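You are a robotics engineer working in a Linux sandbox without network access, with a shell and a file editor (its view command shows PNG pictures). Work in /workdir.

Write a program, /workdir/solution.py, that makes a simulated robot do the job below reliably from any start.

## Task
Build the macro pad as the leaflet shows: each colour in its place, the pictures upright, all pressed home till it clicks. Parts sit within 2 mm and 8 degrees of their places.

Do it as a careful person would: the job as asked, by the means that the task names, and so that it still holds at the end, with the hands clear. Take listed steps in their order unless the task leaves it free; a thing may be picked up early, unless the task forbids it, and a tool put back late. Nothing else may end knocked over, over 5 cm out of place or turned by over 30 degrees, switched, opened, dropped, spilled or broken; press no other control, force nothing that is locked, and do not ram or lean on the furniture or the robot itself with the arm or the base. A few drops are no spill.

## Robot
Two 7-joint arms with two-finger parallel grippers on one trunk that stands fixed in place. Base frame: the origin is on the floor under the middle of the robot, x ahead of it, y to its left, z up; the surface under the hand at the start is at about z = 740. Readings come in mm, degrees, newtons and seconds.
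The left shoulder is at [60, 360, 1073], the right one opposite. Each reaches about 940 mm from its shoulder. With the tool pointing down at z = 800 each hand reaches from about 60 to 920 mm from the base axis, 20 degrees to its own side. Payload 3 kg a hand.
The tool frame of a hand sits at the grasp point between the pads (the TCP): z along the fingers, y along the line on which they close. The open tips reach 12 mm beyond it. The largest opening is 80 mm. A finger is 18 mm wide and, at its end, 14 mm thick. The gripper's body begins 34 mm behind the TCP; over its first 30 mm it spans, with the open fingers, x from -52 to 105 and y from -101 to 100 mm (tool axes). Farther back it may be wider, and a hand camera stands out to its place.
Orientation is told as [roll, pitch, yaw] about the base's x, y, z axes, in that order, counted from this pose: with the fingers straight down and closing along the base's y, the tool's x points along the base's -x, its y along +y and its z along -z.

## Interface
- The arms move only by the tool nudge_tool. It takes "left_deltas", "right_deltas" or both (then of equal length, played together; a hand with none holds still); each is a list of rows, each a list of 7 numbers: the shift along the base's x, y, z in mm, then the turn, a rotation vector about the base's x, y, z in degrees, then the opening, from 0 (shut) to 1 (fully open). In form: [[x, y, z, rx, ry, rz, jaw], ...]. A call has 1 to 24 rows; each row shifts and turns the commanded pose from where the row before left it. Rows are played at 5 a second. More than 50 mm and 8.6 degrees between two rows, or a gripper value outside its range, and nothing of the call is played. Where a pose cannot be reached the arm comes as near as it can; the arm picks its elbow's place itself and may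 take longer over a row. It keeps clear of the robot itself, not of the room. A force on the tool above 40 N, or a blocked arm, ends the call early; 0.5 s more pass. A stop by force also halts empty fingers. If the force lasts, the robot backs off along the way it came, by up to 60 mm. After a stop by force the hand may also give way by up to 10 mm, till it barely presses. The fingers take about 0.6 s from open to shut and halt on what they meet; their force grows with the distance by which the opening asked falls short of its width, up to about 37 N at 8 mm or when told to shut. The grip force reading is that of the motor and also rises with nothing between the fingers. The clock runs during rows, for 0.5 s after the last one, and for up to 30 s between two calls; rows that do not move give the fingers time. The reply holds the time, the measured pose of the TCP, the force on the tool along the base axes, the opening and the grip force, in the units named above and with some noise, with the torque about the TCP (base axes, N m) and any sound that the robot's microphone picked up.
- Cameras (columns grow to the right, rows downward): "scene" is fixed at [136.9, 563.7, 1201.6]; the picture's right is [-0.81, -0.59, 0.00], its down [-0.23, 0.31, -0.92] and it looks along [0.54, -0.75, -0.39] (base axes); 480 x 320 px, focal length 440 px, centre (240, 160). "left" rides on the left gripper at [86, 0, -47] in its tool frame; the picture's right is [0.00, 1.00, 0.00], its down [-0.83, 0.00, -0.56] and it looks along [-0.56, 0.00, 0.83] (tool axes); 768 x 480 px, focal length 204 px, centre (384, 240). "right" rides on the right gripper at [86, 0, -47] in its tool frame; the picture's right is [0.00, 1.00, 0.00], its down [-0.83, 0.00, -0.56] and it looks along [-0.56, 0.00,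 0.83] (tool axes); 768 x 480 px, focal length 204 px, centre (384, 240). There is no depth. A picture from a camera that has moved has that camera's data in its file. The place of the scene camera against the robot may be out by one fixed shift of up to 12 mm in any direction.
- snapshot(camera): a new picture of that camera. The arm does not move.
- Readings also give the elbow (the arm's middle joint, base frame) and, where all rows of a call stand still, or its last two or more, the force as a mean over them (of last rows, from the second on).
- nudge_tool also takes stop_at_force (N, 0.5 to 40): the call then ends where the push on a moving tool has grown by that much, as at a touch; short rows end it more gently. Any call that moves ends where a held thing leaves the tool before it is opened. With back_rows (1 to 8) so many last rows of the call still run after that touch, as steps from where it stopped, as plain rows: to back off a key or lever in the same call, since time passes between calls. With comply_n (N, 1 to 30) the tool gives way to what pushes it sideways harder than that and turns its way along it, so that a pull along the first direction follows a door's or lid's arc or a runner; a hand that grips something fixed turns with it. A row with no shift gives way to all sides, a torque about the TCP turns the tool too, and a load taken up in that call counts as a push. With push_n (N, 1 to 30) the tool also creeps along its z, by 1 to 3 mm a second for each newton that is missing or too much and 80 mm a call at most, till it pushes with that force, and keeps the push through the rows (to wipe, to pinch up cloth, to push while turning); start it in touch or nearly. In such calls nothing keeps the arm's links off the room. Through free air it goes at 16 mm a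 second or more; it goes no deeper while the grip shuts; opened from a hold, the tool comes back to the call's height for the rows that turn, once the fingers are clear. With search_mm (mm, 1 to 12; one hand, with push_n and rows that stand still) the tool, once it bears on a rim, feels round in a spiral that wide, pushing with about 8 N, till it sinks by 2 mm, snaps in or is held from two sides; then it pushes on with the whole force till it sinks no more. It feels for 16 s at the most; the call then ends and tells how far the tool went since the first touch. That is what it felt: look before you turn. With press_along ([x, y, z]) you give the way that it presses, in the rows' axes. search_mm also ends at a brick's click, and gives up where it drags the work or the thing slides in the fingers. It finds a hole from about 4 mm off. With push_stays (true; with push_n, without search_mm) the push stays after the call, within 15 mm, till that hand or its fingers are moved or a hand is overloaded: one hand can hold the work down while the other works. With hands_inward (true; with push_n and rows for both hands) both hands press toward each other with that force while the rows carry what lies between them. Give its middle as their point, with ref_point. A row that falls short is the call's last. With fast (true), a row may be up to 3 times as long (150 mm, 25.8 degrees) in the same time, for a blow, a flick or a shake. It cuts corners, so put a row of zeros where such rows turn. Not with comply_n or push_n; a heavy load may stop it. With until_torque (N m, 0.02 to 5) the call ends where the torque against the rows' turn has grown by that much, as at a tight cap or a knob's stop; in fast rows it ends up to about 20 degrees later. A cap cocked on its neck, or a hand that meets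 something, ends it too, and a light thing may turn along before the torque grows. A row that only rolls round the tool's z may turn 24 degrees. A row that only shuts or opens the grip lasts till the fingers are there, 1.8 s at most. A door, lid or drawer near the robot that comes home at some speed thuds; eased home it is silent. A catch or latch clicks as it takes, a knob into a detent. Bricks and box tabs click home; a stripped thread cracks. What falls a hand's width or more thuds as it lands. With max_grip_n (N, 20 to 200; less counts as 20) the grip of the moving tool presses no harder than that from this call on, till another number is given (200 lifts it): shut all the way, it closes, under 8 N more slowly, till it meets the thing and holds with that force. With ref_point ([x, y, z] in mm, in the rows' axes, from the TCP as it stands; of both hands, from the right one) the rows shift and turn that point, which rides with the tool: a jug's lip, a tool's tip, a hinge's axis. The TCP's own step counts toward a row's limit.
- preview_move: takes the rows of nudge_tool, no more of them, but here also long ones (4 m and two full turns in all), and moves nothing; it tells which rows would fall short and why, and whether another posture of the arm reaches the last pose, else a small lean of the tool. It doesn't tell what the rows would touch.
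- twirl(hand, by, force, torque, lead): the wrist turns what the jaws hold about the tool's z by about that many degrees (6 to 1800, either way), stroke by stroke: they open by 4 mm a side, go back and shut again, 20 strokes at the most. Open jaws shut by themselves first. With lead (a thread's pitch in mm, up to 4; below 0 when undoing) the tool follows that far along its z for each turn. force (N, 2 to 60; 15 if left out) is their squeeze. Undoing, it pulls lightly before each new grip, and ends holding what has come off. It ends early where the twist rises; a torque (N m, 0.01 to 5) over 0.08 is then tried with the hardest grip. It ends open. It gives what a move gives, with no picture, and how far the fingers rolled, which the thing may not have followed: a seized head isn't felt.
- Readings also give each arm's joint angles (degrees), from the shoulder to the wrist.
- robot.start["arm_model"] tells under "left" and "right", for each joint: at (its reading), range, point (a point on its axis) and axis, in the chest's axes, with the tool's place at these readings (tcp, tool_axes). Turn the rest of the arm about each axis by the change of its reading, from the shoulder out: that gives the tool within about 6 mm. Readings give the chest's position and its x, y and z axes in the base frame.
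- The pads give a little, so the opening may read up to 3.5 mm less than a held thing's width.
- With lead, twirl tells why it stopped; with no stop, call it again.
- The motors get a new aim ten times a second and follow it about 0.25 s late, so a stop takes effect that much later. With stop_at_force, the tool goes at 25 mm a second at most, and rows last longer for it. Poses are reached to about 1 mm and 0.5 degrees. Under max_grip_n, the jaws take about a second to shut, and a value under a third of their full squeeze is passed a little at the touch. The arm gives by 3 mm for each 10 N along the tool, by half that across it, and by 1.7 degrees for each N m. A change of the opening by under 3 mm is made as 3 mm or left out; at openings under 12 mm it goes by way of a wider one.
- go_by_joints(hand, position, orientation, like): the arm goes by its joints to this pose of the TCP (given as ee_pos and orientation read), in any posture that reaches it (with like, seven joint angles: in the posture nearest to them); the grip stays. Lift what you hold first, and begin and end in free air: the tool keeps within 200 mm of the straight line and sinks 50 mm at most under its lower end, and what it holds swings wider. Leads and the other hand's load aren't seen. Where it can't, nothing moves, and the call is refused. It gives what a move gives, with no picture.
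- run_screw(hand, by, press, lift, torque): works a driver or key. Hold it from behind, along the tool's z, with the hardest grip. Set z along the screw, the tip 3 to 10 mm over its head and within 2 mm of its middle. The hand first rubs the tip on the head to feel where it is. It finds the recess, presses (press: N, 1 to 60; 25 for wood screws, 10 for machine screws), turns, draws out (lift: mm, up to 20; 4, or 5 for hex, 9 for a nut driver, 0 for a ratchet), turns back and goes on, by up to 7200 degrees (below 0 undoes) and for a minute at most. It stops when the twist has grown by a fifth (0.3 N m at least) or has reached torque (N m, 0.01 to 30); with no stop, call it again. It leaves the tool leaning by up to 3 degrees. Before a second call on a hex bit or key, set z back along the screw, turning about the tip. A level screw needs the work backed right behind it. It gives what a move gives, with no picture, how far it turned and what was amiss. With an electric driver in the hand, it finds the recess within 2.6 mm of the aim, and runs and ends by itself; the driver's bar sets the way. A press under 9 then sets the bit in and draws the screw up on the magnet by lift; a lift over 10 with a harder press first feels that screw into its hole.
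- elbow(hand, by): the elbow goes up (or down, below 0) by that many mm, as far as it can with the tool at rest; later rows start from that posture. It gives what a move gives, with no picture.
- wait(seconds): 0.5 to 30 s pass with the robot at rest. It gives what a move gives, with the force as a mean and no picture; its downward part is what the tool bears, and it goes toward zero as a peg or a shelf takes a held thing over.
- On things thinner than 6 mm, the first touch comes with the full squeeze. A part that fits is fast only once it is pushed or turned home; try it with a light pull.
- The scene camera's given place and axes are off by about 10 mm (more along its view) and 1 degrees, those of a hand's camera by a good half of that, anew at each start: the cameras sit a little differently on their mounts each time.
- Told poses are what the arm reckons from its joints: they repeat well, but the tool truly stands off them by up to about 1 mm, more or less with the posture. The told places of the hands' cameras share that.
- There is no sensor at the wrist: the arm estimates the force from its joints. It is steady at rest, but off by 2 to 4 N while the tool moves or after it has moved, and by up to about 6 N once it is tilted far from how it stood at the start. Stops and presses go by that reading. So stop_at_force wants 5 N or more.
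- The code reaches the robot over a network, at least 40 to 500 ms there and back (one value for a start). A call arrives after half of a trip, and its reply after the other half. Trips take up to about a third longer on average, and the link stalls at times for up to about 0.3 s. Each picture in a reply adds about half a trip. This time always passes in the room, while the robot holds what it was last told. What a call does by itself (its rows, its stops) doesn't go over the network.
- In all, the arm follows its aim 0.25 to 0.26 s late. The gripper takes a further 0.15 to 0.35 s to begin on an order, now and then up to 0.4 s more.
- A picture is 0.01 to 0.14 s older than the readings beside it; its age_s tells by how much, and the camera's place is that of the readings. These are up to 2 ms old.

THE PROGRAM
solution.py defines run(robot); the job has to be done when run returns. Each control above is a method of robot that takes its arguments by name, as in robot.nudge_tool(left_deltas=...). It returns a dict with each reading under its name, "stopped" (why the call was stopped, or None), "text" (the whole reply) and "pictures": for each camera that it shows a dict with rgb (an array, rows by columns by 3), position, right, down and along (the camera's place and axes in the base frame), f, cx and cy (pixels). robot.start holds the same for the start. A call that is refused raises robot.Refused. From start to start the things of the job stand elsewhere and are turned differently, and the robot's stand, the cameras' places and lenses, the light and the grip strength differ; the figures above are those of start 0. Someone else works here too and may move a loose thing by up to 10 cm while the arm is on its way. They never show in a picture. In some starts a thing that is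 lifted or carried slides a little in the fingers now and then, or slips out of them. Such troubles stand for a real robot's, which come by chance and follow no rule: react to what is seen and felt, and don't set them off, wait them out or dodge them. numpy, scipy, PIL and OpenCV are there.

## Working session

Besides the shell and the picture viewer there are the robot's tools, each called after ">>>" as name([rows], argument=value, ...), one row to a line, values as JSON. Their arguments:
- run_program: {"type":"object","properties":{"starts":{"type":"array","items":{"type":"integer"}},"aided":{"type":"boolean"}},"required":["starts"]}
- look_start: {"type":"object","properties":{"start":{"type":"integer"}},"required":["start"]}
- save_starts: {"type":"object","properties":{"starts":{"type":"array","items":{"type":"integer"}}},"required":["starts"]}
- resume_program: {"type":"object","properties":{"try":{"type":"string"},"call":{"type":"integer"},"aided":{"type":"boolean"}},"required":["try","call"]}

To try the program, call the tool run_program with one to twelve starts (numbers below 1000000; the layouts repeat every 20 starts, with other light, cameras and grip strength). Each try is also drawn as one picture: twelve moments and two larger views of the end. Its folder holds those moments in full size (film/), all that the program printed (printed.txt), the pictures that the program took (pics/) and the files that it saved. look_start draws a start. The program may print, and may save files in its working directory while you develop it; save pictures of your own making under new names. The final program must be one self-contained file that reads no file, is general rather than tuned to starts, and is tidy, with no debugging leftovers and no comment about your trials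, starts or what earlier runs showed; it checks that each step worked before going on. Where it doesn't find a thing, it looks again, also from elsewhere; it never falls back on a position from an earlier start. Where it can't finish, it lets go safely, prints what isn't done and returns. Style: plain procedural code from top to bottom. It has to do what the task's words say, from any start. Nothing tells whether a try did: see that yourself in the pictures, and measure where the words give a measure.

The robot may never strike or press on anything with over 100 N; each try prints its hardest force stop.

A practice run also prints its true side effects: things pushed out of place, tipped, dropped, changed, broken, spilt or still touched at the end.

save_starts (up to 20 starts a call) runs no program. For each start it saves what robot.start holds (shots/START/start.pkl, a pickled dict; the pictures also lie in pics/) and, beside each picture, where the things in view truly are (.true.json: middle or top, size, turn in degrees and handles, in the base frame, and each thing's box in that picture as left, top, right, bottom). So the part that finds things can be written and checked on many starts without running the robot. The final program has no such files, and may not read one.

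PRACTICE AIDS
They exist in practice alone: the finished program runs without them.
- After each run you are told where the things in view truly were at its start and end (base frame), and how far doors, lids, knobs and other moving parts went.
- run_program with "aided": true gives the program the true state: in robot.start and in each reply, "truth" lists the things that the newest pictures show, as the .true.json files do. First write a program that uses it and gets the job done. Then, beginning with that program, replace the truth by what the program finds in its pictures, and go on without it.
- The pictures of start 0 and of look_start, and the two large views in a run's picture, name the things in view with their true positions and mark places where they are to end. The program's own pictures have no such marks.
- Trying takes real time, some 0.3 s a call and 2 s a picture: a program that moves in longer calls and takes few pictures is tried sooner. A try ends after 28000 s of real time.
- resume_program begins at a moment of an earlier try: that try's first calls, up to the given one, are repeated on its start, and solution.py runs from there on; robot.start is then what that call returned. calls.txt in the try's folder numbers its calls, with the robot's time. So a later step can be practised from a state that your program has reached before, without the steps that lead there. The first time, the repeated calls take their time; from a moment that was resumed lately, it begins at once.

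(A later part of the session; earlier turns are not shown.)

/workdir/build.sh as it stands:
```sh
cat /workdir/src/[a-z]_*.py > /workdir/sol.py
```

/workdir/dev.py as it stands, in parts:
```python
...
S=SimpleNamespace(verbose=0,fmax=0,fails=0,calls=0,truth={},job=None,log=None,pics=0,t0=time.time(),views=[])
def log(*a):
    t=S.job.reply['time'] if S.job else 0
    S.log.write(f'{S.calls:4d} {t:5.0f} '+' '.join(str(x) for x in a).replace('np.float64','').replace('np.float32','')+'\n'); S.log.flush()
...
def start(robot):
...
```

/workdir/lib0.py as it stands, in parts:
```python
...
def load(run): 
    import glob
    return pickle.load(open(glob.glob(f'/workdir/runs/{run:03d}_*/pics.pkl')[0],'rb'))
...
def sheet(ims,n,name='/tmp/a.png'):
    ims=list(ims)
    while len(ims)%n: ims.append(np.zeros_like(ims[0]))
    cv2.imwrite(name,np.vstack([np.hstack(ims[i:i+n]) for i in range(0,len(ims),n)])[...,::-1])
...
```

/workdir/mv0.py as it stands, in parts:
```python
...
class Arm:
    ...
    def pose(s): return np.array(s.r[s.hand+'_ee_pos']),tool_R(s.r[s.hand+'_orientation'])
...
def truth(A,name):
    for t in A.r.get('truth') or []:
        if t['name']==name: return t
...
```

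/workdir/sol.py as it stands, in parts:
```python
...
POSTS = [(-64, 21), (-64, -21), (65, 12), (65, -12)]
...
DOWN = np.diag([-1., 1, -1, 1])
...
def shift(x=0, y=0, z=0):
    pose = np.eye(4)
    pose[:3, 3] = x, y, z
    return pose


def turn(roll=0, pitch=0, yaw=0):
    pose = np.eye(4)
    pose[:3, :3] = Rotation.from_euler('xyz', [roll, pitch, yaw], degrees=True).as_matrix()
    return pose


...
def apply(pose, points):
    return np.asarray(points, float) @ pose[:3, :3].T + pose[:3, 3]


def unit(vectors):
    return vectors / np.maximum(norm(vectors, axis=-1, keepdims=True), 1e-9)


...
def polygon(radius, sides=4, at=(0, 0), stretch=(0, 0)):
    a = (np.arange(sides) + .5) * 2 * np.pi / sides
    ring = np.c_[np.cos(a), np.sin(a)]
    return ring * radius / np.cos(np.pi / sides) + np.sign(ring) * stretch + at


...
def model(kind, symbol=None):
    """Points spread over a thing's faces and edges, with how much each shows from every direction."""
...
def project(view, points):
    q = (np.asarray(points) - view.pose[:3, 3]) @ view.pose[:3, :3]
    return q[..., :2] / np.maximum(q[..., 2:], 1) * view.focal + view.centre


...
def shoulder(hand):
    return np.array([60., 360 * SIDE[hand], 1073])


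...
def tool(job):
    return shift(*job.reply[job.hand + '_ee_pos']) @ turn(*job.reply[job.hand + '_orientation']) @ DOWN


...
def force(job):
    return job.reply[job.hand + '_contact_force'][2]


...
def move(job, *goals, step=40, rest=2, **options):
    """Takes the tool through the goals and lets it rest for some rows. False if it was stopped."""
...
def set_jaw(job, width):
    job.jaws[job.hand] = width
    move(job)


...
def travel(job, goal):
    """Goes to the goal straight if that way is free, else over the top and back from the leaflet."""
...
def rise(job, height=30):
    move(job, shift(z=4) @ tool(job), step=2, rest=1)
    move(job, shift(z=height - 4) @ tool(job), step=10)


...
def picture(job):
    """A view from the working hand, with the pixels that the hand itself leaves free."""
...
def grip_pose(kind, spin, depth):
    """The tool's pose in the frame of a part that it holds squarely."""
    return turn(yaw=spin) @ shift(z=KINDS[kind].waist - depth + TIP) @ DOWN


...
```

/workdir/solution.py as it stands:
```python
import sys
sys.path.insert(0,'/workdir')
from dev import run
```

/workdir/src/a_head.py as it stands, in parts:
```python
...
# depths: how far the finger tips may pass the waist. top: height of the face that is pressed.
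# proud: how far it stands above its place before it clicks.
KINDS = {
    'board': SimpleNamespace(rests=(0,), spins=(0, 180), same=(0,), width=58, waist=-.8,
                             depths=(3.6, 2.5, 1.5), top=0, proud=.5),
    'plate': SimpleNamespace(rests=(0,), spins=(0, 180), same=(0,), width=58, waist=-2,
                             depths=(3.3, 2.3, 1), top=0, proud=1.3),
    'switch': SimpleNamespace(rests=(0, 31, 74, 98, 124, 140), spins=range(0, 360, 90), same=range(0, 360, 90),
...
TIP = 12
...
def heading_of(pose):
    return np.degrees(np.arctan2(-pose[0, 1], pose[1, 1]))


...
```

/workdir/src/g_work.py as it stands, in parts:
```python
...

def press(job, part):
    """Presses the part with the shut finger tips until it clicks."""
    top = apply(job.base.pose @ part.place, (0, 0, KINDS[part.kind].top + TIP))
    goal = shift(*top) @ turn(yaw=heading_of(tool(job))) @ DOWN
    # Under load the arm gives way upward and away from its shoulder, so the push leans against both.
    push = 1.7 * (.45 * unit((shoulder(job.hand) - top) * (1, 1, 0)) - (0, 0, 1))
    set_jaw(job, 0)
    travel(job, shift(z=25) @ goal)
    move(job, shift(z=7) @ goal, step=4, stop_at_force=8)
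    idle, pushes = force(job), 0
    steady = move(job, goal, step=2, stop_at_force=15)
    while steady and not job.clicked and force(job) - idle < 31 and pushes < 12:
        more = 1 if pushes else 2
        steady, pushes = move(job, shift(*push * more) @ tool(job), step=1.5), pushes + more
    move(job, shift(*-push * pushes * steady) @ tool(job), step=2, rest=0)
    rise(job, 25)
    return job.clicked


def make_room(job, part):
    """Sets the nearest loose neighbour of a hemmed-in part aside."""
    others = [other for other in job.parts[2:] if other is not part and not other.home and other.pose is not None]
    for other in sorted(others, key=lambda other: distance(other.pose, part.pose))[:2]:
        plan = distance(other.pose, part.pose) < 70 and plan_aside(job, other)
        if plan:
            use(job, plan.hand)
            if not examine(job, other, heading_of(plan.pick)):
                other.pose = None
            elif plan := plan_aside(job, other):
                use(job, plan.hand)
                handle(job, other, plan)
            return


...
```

>>> resume_program(try="014_start14", call=137, aided=true)

```text
start 14: the program ran to its end; ended at 402 s after 83 calls; force stops 0; side effects: none; picture: runs/017_start14/film.png
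truly, at the start (base frame, mm): circuit board middle [553.0, 215.0, 775.0], turned -90.0 degrees; switch plate middle [651.0, 215.0, 761.0], turned -90.0 degrees; volume knob middle [713.0, 153.0, 756.0], turned 122.0 degrees; red switch middle [534.0, -107.0, 757.0], turned 13.0 degrees; orange play keycap middle [544.0, -147.0, 753.0], turned 0.0 degrees; yellow switch middle [649.0, 55.0, 757.0], turned 98.0 degrees; teal camera keycap middle [506.0, -12.0, 753.0], turned -131.0 degrees; blue switch middle [697.0, -241.0, 757.0], turned -48.0 degrees; white bell keycap middle [504.0, -49.0, 753.0], turned 156.0 degrees; green switch middle [673.0, -206.0, 760.0], turned -90.0 degrees; red microphone keycap middle [477.0, -193.0, 745.0], turned 84.0 degrees; white switch middle [519.0, -232.0, 757.0], turned 121.0 degrees; pink heart keycap middle [499.0, -148.0, 753.0], turned 83.0 degrees; purple switch middle [729.0, -184.0, 749.0], turned -95.0 degrees; black flash keycap middle [481.0, 48.0, 745.0], turned -56.0 degrees; macro pad base middle [580.0, 20.0, 760.0], turned -90.0 degrees
truly, at the end (base frame, mm): circuit board middle [579.0, 20.0, 777.0], turned -90.0 degrees; switch plate middle [651.0, 215.0, 761.0], turned -90.0 degrees; volume knob middle [713.0, 153.0, 756.0], turned 122.0 degrees; red switch middle [534.0, -107.0, 757.0], turned 13.0 degrees; orange play keycap middle [544.0, -147.0, 753.0], turned 0.0 degrees; yellow switch middle [649.0, 55.0, 757.0], turned 98.0 degrees; teal camera keycap middle [506.0, -12.0, 753.0], turned -131.0 degrees; blue switch middle [697.0, -241.0, 757.0], turned -48.0 degrees; white bell keycap middle [504.0, -49.0, 753.0], turned 156.0 degrees; green switch middle [673.0, -206.0, 760.0], turned -90.0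 degrees; red microphone keycap middle [477.0, -193.0, 745.0], turned 84.0 degrees; white switch middle [519.0, -232.0, 757.0], turned 121.0 degrees; pink heart keycap middle [499.0, -148.0, 753.0], turned 83.0 degrees; purple switch middle [729.0, -184.0, 749.0], turned -95.0 degrees; black flash keycap middle [481.0, 48.0, 745.0], turned -56.0 degrees; macro pad base middle [579.0, 20.0, 760.0], turned -90.0 degrees
       ~~~~~~~^^^^^^^
  File "/workdir/sol.py", line 1306, in run
    if not part.home and not install(job, part):
                             ~~~~~~~^^^^^^^^^^^
  File "/workdir/dev.py", line 50, in g
    return f(*a,**k)
  File "/workdir/sol.py", line 1267, in install
    if press(job, part):
       ~~~~~^^^^^^^^^^^
  File "/workdir/dev.py", line 41, in g
    r=f(*a,**k); m=fn(r,*a,**k)
                   ~~^^^^^^^^^^
  File "/workdir/dev.py", line 86, in bail
    if S.fails>=3: raise RuntimeError('press fails')
                   ^^^^^^^^^^^^^^^^^^^^^^^^^^^^^^^^^
RuntimeError: press fails
```

```bash
cd /workdir && ./L
```

```text
 137   266 install ==== circuit board (cpu 4, pics 0)
 141   275 examine True circuit board [553.  214.5 763.4] h-90.1 t0 on_place False off  | err [-0.  -0.5 -0.2] yaw -90.0 tilt 0
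 141   275 handle circuit board left rpy[  0.  -0. -90.] at[553.  214.5 771. ] jaw68 cost-3.6 DIRECT spin0 d3.6 dodge0
 145   280 locate_pad True [579.8  19.3 760. ] h-90.1 t0 | err [-0.2 -0.7  0. ] yaw -90.0 tilt 0
 151   292 take True w57.0
 152   292 in_hand shift [ 0.4 -0.  -0.8] turn [-0.  -0.1  0. ]
 155   300 let_go [579.5  19.7 773.9] h-90.3 t180 w57.0 F[ 0.3 -2.1 -1.2]
 163   310 examine True circuit board [580.   19.7 765.6] h-90.3 t0 on_place True off [-0.4  0.3 -0. ] | err [ 0.  -0.3 -0. ] yaw -90.0 tilt 0
 180   340 press False Fmax 33.8
 184   344 examine True circuit board [579.7  19.8 766. ] h-90.3 t0 on_place True off [-0.5 -0.1  0.4] | err [-0.3 -0.2  0.4] yaw -90.0 tilt 0
 200   371 press False Fmax 34.0
 204   376 examine True circuit board [579.1  19.5 765.8] h-90.2 t0 on_place True off [-0.2 -0.6  0.2] | err [ 0.1 -0.5  0.2] yaw -90.0 tilt 0
 220   402 press False Fmax 31.6
 220   402 Traceback (most recent call last):
  File "/workdir/dev.py", line 101, in run
    try: sol.run(robot)
         ~~~~~~~^^^^^^^
  File "/workdir/sol.py", line 1306, in run
    if not part.home and not install(job, part):
                             ~~~~~~~^^^^^^^^^^^
  File "/workdir/dev.py", line 50, in g
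    return f(*a,**k)
  File "/workdir/sol.py", line 1267, in install
    if press(job, part):
       ~~~~~^^^^^^^^^^^
  File "/workdir/dev.py", line 41, in g
    r=f(*a,**k); m=fn(r,*a,**k)
                   ~~^^^^^^^^^^
  File "/workdir/dev.py", line 86, in bail
    if S.fails>=3: raise RuntimeError('press fails')
                   ^^^^^^^^^^^^^^^^^^^^^^^^^^^^^^^^^
RuntimeError: press fails

 220   402 END cpu 7 real 139
```

```bash
cd /workdir && cat runs/007_start0/solution.py; cut -c1-420 runs/007_start0/printed.txt | sed -n '12,40p' | sed 's/the force on the tool changed.*tool got//'; grep -n -A14 "def press" base0.py base1.py A.py lib*.py 2>/dev/null | head -40
```

```text
import sys,pickle,time,os
sys.path.insert(0,'/workdir')
import numpy as np
from mv0 import *
def run(robot):
    A=Arm(robot,'right'); L=Arm(robot,'left')
    A.go([500,-400,1000])
    for name,c,z,zt in (('circuit board',(603,165),770.5,770.5),('switch plate',(701,165),769,774)):
        L.go([*c,820],TR(-90),jaw=72,still=2)
        L.go([*c,z],still=2); settle(L,[*c,z])
        L.go(jaw=50,still=5); print('grip',L.state())
        L.go([*c,815],still=2); print(tr(L.snap('held'),name))
        L.go([630,-30,815],still=2)
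        L.go([630,-30,zt+16],still=2); settle(L,[630,-30,zt+16]); print(tr(L.snap('above'),name))
        for i in range(6):
            L.go(L.p+[0,0,-3],still=2,stop_at_force=15); print(i,L.state())
            if L.r['stopped']: break
        print(tr(L.snap('down'),name))
        L.go(jaw=70,still=5); print('open',L.state())
        L.go(L.p+[0,0,40],still=2);L.go(L.p+[0,40,0],still=2); p=L.snap('after'); print(tr(p,name),tr(p,'macro pad base'))
        L.go([630,-10,800],jaw=0,still=5)
        L.go([630,-10,zt+12]); 
        L.go([630,-10,zt-5],step=2,stop_at_force=25); print('press',L.state())
        L.go([630,-10,820],jaw=72); p=L.snap('after'); print(tr(p,name),tr(p,'macro pad base'))
    dump()
short t=29.1 p=[629.8, -30.6, 772.7] o=[-0.1, -0.1, -90.1] F=[-0.1, 1.1, 0.6] w=69.9 g=0.1 stop=None 
open t=29.1 p=[629.8, -30.6, 772.7] o=[-0.1, -0.1, -90.1] F=[-0.1, 1.1, 0.6] w=69.9 g=0.1 stop=None 
{'centre': [630.0, -30.0, 777.0], 'yaw': -90.0, 'tilt': 0, 'foot_top_z': [764.0, 790.0]} {'centre': [630.0, -30.0, 760.0], 'yaw': -90.0, 'tilt': 0, 'foot_top_z': [748.0, 773.0]}
stopped t=37.5 p=[630.8, -10.8, 778.0] o=[0.3, 0.0, -90.2] F=[0.7, 0.2, 0.0] w=0.0 g=28.5 stop=stopped in row 10 (left hand): 
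press t=37.5 p=[630.8, -10.8, 778.0] o=[0.3, 0.0, -90.2] F=[0.7, 0.2, 0.0] w=0.0 g=28.5 stop=stopped in row 10 (left hand): "]
{'centre': [630.0, -30.0, 777.0], 'yaw': -90.0, 'tilt': 0, 'foot_top_z': [764.0, 790.0]} {'centre': [630.0, -30.0, 760.0], 'yaw': -90.0, 'tilt': 0, 'foot_top_z': [748.0, 773.0]}
grip t=48.2 p=[700.3, 165.4, 769.7] o=[0.0, 0.0, -89.8] F=[-0.2, 0.0, 0.0] w=57.8 g=30.1 stop=None 
{'centre': [701.0, 165.0, 806.0], 'yaw': -90.0, 'tilt': 0, 'foot_top_z': [803.0, 808.0]}
{'centre': [630.0, -29.0, 781.0], 'yaw': -90.0, 'tilt': 0, 'foot_top_z': [778.0, 784.0]}
0 t=58.5 p=[630.1, -29.6, 786.6] o=[0.1, 0.0, -89.8] F=[-0.7, -0.6, -0.5] w=57.8 g=29.8 stop=None 
1 t=59.7 p=[630.0, -29.3, 783.3] o=[0.1, 0.0, -89.8] F=[-1.2, 0.0, -0.4] w=57.8 g=30.3 stop=None 
2 t=61.0 p=[630.0, -29.3, 780.8] o=[0.1, 0.0, -89.8] F=[-1.2, 0.1, -0.3] w=57.8 g=30.2 stop=None 
3 t=62.2 p=[630.0, -29.4, 778.3] o=[0.0, 0.0, -89.8] F=[-0.3, -0.7, 0.3] w=57.8 g=30.1 stop=None 
short t=63.5 p=[630.3, -29.5, 778.1] o=[-0.2, 0.0, -89.8] F=[-1.4, 0.3, 5.0] w=57.8 g=29.9 stop=None 
4 t=63.5 p=[630.3, -29.5, 778.1] o=[-0.2, 0.0, -89.8] F=[-1.4, 0.3, 5.0] w=57.8 g=29.9 stop=None 
short t=64.7 p=[630.5, -30.0, 777.9] o=[-0.1, 0.0, -89.8] F=[-1.0, 1.0, 10.2] w=57.8 g=30.1 stop=None 
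5 t=64.7 p=[630.5, -30.0, 777.9] o=[-0.1, 0.0, -89.8] F=[-1.0, 1.0, 10.2] w=57.8 g=30.1 stop=None 
{'centre': [631.0, -30.0, 769.0], 'yaw': -90.0, 'tilt': 0, 'foot_top_z': [767.0, 772.0]}
open t=67.5 p=[630.5, -29.8, 778.1] o=[-0.2, 0.0, -89.8] F=[-0.3, 0.0, 0.0] w=69.7 g=0.1 stop=None 
short t=68.8 p=[630.0, -29.5, 811.8] o=[-0.2, 0.0, -89.9] F=[0.1, 0.2, 0.1] w=69.7 g=0.1 stop=None 
{'centre': [630.0, -30.0, 769.0], 'yaw': -90.0, 'tilt': 0, 'foot_top_z': [767.0, 772.0]} {'centre': [630.0, -30.0, 760.0], 'yaw': -90.0, 'tilt': 0, 'foot_top_z': [748.0, 773.0]}
stopped t=75.4 p=[630.4, -10.1, 782.9] o=[0.0, 0.0, -89.8] F=[-1.2, 0.9, 1.5] w=0.0 g=28.5 stop=stopped in row 8 (left hand):  ['heard: snap', "stopped in row 8 (left hand): the force on the tool changed by as much as was asked; the commanded pose now lies on the row's line, as far along a
press t=75.4 p=[630.4, -10.1, 782.9] o=[0.0, 0.0, -89.8] F=[-1.2, 0.9, 1.5] w=0.0 g=28.5 stop=stopped in row 8 (left hand):  ['heard: snap', "stopped in row 8 (left hand): the force on the tool changed by as much as was asked; the commanded pose now lies on the row's line, as far along as 
{'centre': [630.0, -30.0, 768.0], 'yaw': -90.0, 'tilt': 0, 'foot_top_z': [766.0, 771.0]} {'centre': [630.0, -30.0, 760.0], 'yaw': -90.0, 'tilt': 0, 'foot_top_z': [748.0, 773.0]}
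```

```bash
cd /workdir && grep -n -o -E "t=[0-9.]+ .*heard: [a-z]+" runs/00[789]_start0/printed.txt | cut -c1-90; grep "^press t=37" runs/007_start0/printed.txt; cat mv0.py | head -50; ls runs/003_start0/pics | head; ls start0/pics
```

```text
runs/007_start0/printed.txt:33:t=75.4 p=[630.4, -10.1, 782.9] o=[0.0, 0.0, -89.8] F=[-1.2,
runs/007_start0/printed.txt:34:t=75.4 p=[630.4, -10.1, 782.9] o=[0.0, 0.0, -89.8] F=[-1.2,
runs/008_start0/printed.txt:19:t=119.1 p=[645.6, 16.3, 793.4] o=[-0.1, -0.3, 0.1] F=[-4.5,
runs/008_start0/printed.txt:20:t=119.1 p=[645.6, 16.3, 793.4] o=[-0.1, -0.3, 0.1] F=[-4.5,
runs/008_start0/printed.txt:32:t=150.2 p=[646.4, -43.7, 783.2] o=[0.1, -0.1, -0.2] F=[-2.1
runs/008_start0/printed.txt:71:t=231.0 p=[630.9, -75.7, 795.8] o=[-0.2, 0.0, -89.9] F=[-4.
runs/009_start0/printed.txt:2:t=252.0 p=[647.1, 16.9, 799.8] o=[0.0, 0.1, -89.8] F=[-4.3, 
press t=37.5 p=[630.8, -10.8, 778.0] o=[0.3, 0.0, -90.2] F=[0.7, 0.2, 0.0] w=0.0 g=28.5 stop=stopped in row 10 (left hand): the force on the tool changed by as much as was asked; the commanded pose now lies on the row's line, as far along as the tool got ["stopped in row 10 (left hand): the force on the tool changed by as much as was asked; the commanded pose now lies on the row's line, as far along as the tool got"]
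import numpy as np, pickle
from scipy.spatial.transform import Rotation as Rot
R0=np.diag([-1.,1,-1])
def tool_R(rpy): return Rot.from_euler('xyz',rpy,degrees=True).as_matrix()@R0
def TR(yaw=0,tilt=0,roll=0): return tool_R([roll,tilt,yaw])
PICS=[]
class Arm:
    last=None
    def __init__(s,robot,hand):
        s.robot=robot;s.hand=hand;Arm.last=robot.start;s.jaw=min(1,max(0,robot.start[hand+'_gripper_width']/80))
        s.p,s.R=s.pose()
    @property
    def r(s): return Arm.last
    def pose(s): return np.array(s.r[s.hand+'_ee_pos']),tool_R(s.r[s.hand+'_orientation'])
    def state(s):
        r=s.r;h=s.hand
        extra=[l for l in r['text'].split('\n') if not l.startswith(('time','left_','right_','chest','left joints','right joints','stops so far'))]
        return f"t={r['time']} p={r[h+'_ee_pos']} o={r[h+'_orientation']} F={r[h+'_contact_force']} w={r[h+'_gripper_width']} g={r[h+'_finger_force']} {'STOP ' if r['stopped'] else ''}{[e[:170] for e in extra] or ''}"
    def rows(s,rows,**k):
        Arm.last=s.robot.nudge_tool(**{s.hand+'_deltas':[[float(x) for x in r] for r in rows]},**k)
        for r in rows:
            s.p=s.p+r[:3]; s.R=Rot.from_rotvec(r[3:6],degrees=True).as_matrix()@s.R
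        p,R=s.pose()
        if s.r['stopped'] or k.get('push_n') or np.linalg.norm(p-s.p)>4:
            s.p,s.R=p,R
        return s.r
    def go(s,p=None,R=None,jaw=None,step=40,still=1,**k):
        p0,Ra=s.p,s.R
        if p is None: p=p0
        if R is None: R=Ra
        if jaw is not None: s.jaw=jaw/80
        d=np.array(p)-p0; w=Rot.from_matrix(R@Ra.T).as_rotvec(degrees=True)
        n=max(1,int(np.ceil(max(np.linalg.norm(d)/step,np.linalg.norm(w)/8))))
        rows=[[*(d/n),*(w/n),s.jaw]]*n+[[0]*6+[s.jaw]]*still
        while rows:
            s.rows(rows[:24],**k); rows=rows[24:]
            if s.r['stopped']: print('stopped',s.state());break
        if np.linalg.norm(s.pose()[0]-p)>3 and not s.r['stopped']: print('short',s.state())
        return s.r
    def snap(s,tag=''):
        r=s.robot.snapshot(camera=s.hand); pic=r['pictures'][s.hand]
        pic.update(tag=tag,hand=s.hand,state={k:v for k,v in s.r.items() if k not in('pictures','text','arm_model')},truth=r.get('truth'))
        PICS.append(pic); return pic
def dump(): pickle.dump(PICS,open('pics.pkl','wb'))
def settle(A,p,n=3):
    p=np.array(p,float)
    for i in range(n):
        e=p-A.pose()[0]
        if np.linalg.norm(e)<.35: break
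        A.go(A.p+e,still=2)
000_left.json
000_left.png
000_right.json
000_right.png
000_scene.json
000_scene.png
003_right.json
003_right.png
000_left.json
000_left.png
000_right.json
000_right.png
000_scene.json
000_scene.png
```

```bash
cd /workdir && cat > solution.py <<'E'
import sys
sys.path.insert(0,'/workdir')
from dev import *
def run(robot):
    robot,job=start(robot); S.verbose=1; S.calls=1000
    p=job.parts[0]; p.pose=job.base.pose@p.place; job.hand='left'; job.jaws['left']=0
    post=apply(job.base.pose,(-64,-21,2))
    for dx,dy in ((-75,0),(-55,30)):
        T=shift(*post+(dx,dy,22))@turn(yaw=180)@turn(pitch=-20)@DOWN@shift(-86,0,47)
        T=shift(z=max(0,790-T[2,3]))@T
        sol.travel(job,shift(z=60)@T); sol.move(job,T,step=5,stop_at_force=8); sol.picture(job); sol.move(job,shift(z=60)@T,step=10)
    pick=p.pose@grip_pose('board',0,2.5); job.jaws['left']=70
    sol.travel(job,shift(z=40)@pick); sol.move(job,pick,step=4,stop_at_force=8); sol.set_jaw(job,0)
    sol.move(job,shift(z=6)@pick,step=1); sol.picture(job); log(S.truth['circuit board'],S.truth.get('macro pad base'))
E
```

```text
(no output)
```

>>> resume_program(try="017_start14", call=220, aided=true)

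```text
start 14: the program ran to its end; ended at 436 s after 13 calls; force stops 0; side effects: macro pcb is still touched; picture: runs/018_start14/film.png
truly, at the start (base frame, mm): circuit board middle [553.0, 215.0, 775.0], turned -90.0 degrees; switch plate middle [651.0, 215.0, 761.0], turned -90.0 degrees; volume knob middle [713.0, 153.0, 756.0], turned 122.0 degrees; red switch middle [534.0, -107.0, 757.0], turned 13.0 degrees; orange play keycap middle [544.0, -147.0, 753.0], turned 0.0 degrees; yellow switch middle [649.0, 55.0, 757.0], turned 98.0 degrees; teal camera keycap middle [506.0, -12.0, 753.0], turned -131.0 degrees; blue switch middle [697.0, -241.0, 757.0], turned -48.0 degrees; white bell keycap middle [504.0, -49.0, 753.0], turned 156.0 degrees; green switch middle [673.0, -206.0, 760.0], turned -90.0 degrees; red microphone keycap middle [477.0, -193.0, 745.0], turned 84.0 degrees; white switch middle [519.0, -232.0, 757.0], turned 121.0 degrees; pink heart keycap middle [499.0, -148.0, 753.0], turned 83.0 degrees; purple switch middle [729.0, -184.0, 749.0], turned -95.0 degrees; black flash keycap middle [481.0, 48.0, 745.0], turned -56.0 degrees; macro pad base middle [580.0, 20.0, 760.0], turned -90.0 degrees
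truly, at the end (base frame, mm): circuit board middle [580.0, 20.0, 784.0], turned -90.0 degrees; switch plate middle [651.0, 215.0, 761.0], turned -90.0 degrees; volume knob middle [713.0, 153.0, 756.0], turned 122.0 degrees; red switch middle [534.0, -107.0, 757.0], turned 13.0 degrees; orange play keycap middle [544.0, -147.0, 753.0], turned 0.0 degrees; yellow switch middle [649.0, 55.0, 757.0], turned 98.0 degrees; teal camera keycap middle [506.0, -12.0, 753.0], turned -131.0 degrees; blue switch middle [697.0, -241.0, 757.0], turned -48.0 degrees; white bell keycap middle [504.0, -49.0, 753.0], turned 156.0 degrees; green switch middle [673.0, -206.0, 760.0], turned -90.0 degrees; red microphone keycap middle [477.0, -193.0, 745.0], turned 84.0 degrees; white switch middle [519.0, -232.0, 757.0], turned 121.0 degrees; pink heart keycap middle [499.0, -148.0, 753.0], turned 83.0 degrees; purple switch middle [729.0, -184.0, 749.0], turned -95.0 degrees; black flash keycap middle [481.0, 48.0, 745.0], turned -56.0 degrees; macro pad base middle [580.0, 20.0, 760.0], turned -90.0 degrees
```

```bash
cd /workdir && ./L "" 330 | tail -8; python3 - <<'E'
import glob,pickle,cv2,numpy as np
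from lib0 import sheet
d=sorted(glob.glob('runs/*'))[-1]
V=[pickle.load(open(f,'rb')) for f in sorted(glob.glob(d+'/v_*.pkl'))]
sheet([v['rgb'] for v in V[:2]],2)
E
```

```text
1005   416       . [407.2 113.3 850.4] [   0.1  -20.  -180. ] F [ 0.  -1.3 -0.6] w 0.0 
1006   417       . [407.5 113.2 790.6] [  -0.4  -20.2 -179.8] F [-2.  -1.1 -1.9] w 0.0 
1008   421       . [406.6 113.9 849.7] [  0.1 -19.9 180. ] F [-0.4 -2.9 -1.8] w 0.0 
1009   423       . [580.2  20.3 815.6] [ -0.1  -0.2 -90.1] F [ 0.   0.1 -1.4] w 70.2 
1010   428       . [580.7  19.2 773.2] [  0.3  -0.1 -90.1] F [-1.3  0.4 -0.7] w 70.2 
1011   431       . [579.9  19.4 773.2] [ -0.1   0.3 -90.1] F [ 0.1 -1.3 -1.5] w 56.8 
1012   433       . [579.8  19.6 780.1] [  0.1  -0.2 -90.1] F [-1.2  0.  -1.3] w 56.8 
1013   435 {'name': 'circuit board', 'centre': [580.0, 20.0, 784.0], 'size': [140.0, 58.0, 26.0], 'yaw': -90.0, 'tilt': 1, 'foot_top_z': [770.0, 798.0]} {'name': 'macro pad base', 'centre': [580.0, 20.0, 760.0], 'size': [152.0, 70.0, 25.0], 'yaw': -90.0, 'tilt': 0, 'foot_top_z': [748.0, 773.0]}
```

View /tmp/a.png

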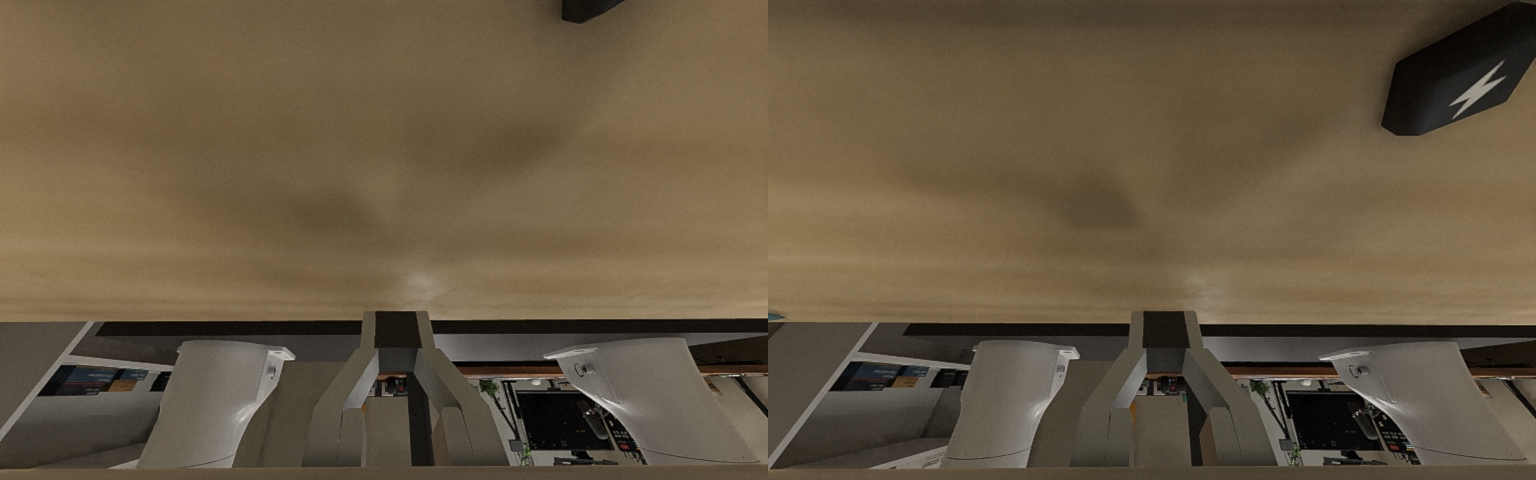

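```bash
cd /workdir && cat > dv.py <<'E'
import glob,pickle,cv2,numpy as np
from sol import *
from lib0 import sheet
np.set_printoptions(suppress=True,linewidth=200,precision=1)
def rd(run): return sorted(glob.glob(f'/workdir/runs/{run}*'))[-1]
def vw(run,call):
    v=pickle.load(open(f'{rd(run)}/v_{call:04d}.pkl','rb')); v=SimpleNamespace(**v); v.image=np.float32(v.rgb/v.grey); v.free=np.ones((480,768),np.float32); return v
def calls(run,a=0,b=9999): return [c for c in (int(f[-8:-4]) for f in sorted(glob.glob(rd(run)+'/v_*.pkl'))) if a<=c<=b]
def state(run,call):
    j=pickle.load(open(f'{rd(run)}/state_{call}.pkl','rb'))
    for t in j.parts+[j.mat,j.base]: t.shape=model(t.kind,t.symbol)
    return j
def crop(v,P,half=14,size=380,draw=None):
    o=v.pose[:3,3]; a=unit(np.array(P,float)-o); r=np.cross(a,[0,0,1]) if abs(a[2])<.97 else -v.pose[:3,0]
    r=unit(r-a*(r@a)); d=np.cross(a,r); g=(np.arange(size)-size/2+.5)*2*half/size
    im=cv2.remap(v.rgb,np.float32(project(v,np.array(P,float)+g[None,:,None]*r+g[:,None,None]*d)),None,cv2.INTER_CUBIC)
    if draw is not None:
        q=draw-o; q=q*(norm(P-o)/(q@a))[:,None]
        for x,y in np.c_[q@r,q@d]*size/2/half+size/2: cv2.circle(im,(int(x),int(y)),1,(255,0,0),-1)
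    return im
E
python3 - <<'E'
from dv import *
j=state('014',137); B=shift(579.8,19.4,760)@turn(yaw=-90); ims=[]
for c in calls('014',137,146)[-2:]+calls('014',120,126):
    v=vw('014',c)
    for at in POSTS:
        P=apply(B,(*at,5)); D=norm(P-v.pose[:3,3]); el=np.degrees(np.arcsin((v.pose[2,3]-P[2])/D)); uv=project(v,P)
        if 5<uv[0]<760 and 5<uv[1]<400: ims.append((D*(1+el/40),crop(v,P,11,330,apply(B,np.vstack([np.c_[polygon(r,12,at),np.full(12,z)] for r,z in((4.3,4),(4.3,0),(2.2,12))])))))
sheet([i for _,i in sorted(ims,key=lambda x:x[0])[:4]],4)
E
```

```text
(no output)
```

View /tmp/a.png

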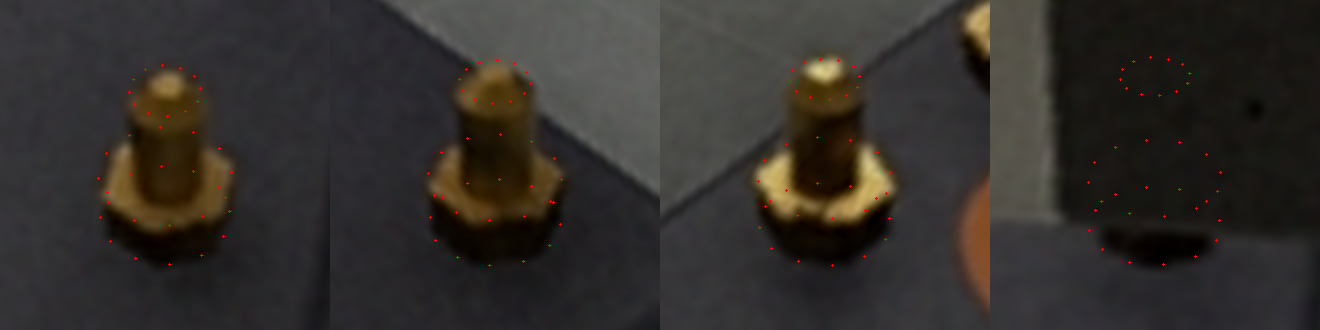

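```bash
cd /workdir && python3 - <<'E'
p='src/a_head.py'; s=open(p).read()
s=s.replace("top=0, proud=.5)","top=0, proud=0)").replace("# proud: how far it stands above its place before it clicks.","# proud: how far it stands above its place before it clicks; the board only rests on the posts.")
open(p,'w').write(s)
p='src/g_work.py'; s=open(p).read()
a=s.index("def press"); b=s.index("def make_room")
s=s[:a]+'''def press(job, part):
    """Presses the part with the shut finger tips. True if it clicked or, for the board, lies all the way down."""
    kind = KINDS[part.kind]
    top = apply(job.base.pose @ part.place, (0, 0, kind.top + TIP))
    goal = shift(*top) @ turn(yaw=heading_of(tool(job))) @ DOWN
    # Under load the arm gives way upward and away from its shoulder, so the push leans against both.
    push = 1.7 * (.45 * unit((shoulder(job.hand) - top) * (1, 1, 0)) - (0, 0, 1))
    set_jaw(job, 0)
    travel(job, shift(z=25) @ goal)
    move(job, shift(z=7) @ goal, step=4, stop_at_force=8)
    limit, pushes = force(job) + (31 if kind.proud else 12), 0
    steady = move(job, goal, step=2, stop_at_force=15)
    while steady and not job.clicked and force(job) < limit and pushes < 12:
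        more = 1 if pushes else 2
        steady, pushes = move(job, shift(*push * more) @ tool(job), step=1.5), pushes + more
    home = job.clicked if kind.proud else abs(tool(job)[2, 3] - top[2]) < 2
    move(job, shift(*-push * pushes * steady) @ tool(job), step=2, rest=0)
    rise(job, 25)
    return home


'''+s[b:]
open(p,'w').write(s)
E
sh build.sh; cat > solution.py <<'E'
import sys
sys.path.insert(0,'/workdir')
from dev import run
E
```

```text
(no output)
```

>>> resume_program(try="014_start14", call=137, aided=true)

```text
start 14: the program ran to its end; ended at 1793 s after 899 calls; force stops 1, the hardest at 40 N; side effects: none; picture: runs/019_start14/film.png
truly, at the start (base frame, mm): circuit board middle [553.0, 215.0, 775.0], turned -90.0 degrees; switch plate middle [651.0, 215.0, 761.0], turned -90.0 degrees; volume knob middle [713.0, 153.0, 756.0], turned 122.0 degrees; red switch middle [534.0, -107.0, 757.0], turned 13.0 degrees; orange play keycap middle [544.0, -147.0, 753.0], turned 0.0 degrees; yellow switch middle [649.0, 55.0, 757.0], turned 98.0 degrees; teal camera keycap middle [506.0, -12.0, 753.0], turned -131.0 degrees; blue switch middle [697.0, -241.0, 757.0], turned -48.0 degrees; white bell keycap middle [504.0, -49.0, 753.0], turned 156.0 degrees; green switch middle [673.0, -206.0, 760.0], turned -90.0 degrees; red microphone keycap middle [477.0, -193.0, 745.0], turned 84.0 degrees; white switch middle [519.0, -232.0, 757.0], turned 121.0 degrees; pink heart keycap middle [499.0, -148.0, 753.0], turned 83.0 degrees; purple switch middle [729.0, -184.0, 749.0], turned -95.0 degrees; black flash keycap middle [481.0, 48.0, 745.0], turned -56.0 degrees; macro pad base middle [580.0, 20.0, 760.0],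 turned -90.0 degrees
truly, at the end (base frame, mm): circuit board middle [580.0, 20.0, 777.0], turned -90.0 degrees; switch plate middle [580.0, 20.0, 768.0], turned -90.0 degrees; volume knob middle [713.0, 153.0, 756.0], turned 122.0 degrees; red switch middle [595.0, 66.0, 772.0], turned 0.0 degrees; orange play keycap middle [595.0, 66.0, 782.0], turned -90.0 degrees; yellow switch middle [595.0, 36.0, 772.0], turned 91.0 degrees; teal camera keycap middle [595.0, 36.0, 782.0], turned -90.0 degrees; blue switch middle [595.0, 6.0, 772.0], turned -90.0 degrees; white bell keycap middle [595.0, 6.0, 782.0], turned -90.0 degrees; green switch middle [565.0, 66.0, 772.0], turned -92.0 degrees; red microphone keycap middle [565.0, 66.0, 782.0], turned -90.0 degrees; white switch middle [565.0, 36.0, 772.0], turned 90.0 degrees; pink heart keycap middle [430.0, 0.0, 745.0], turned -91.0 degrees; purple switch middle [565.0, 6.0, 772.0], turned -90.0 degrees; black flash keycap middle [565.0, 6.0, 782.0], turned -90.0 degrees
Not done: pink heart keycap, volume knob
```

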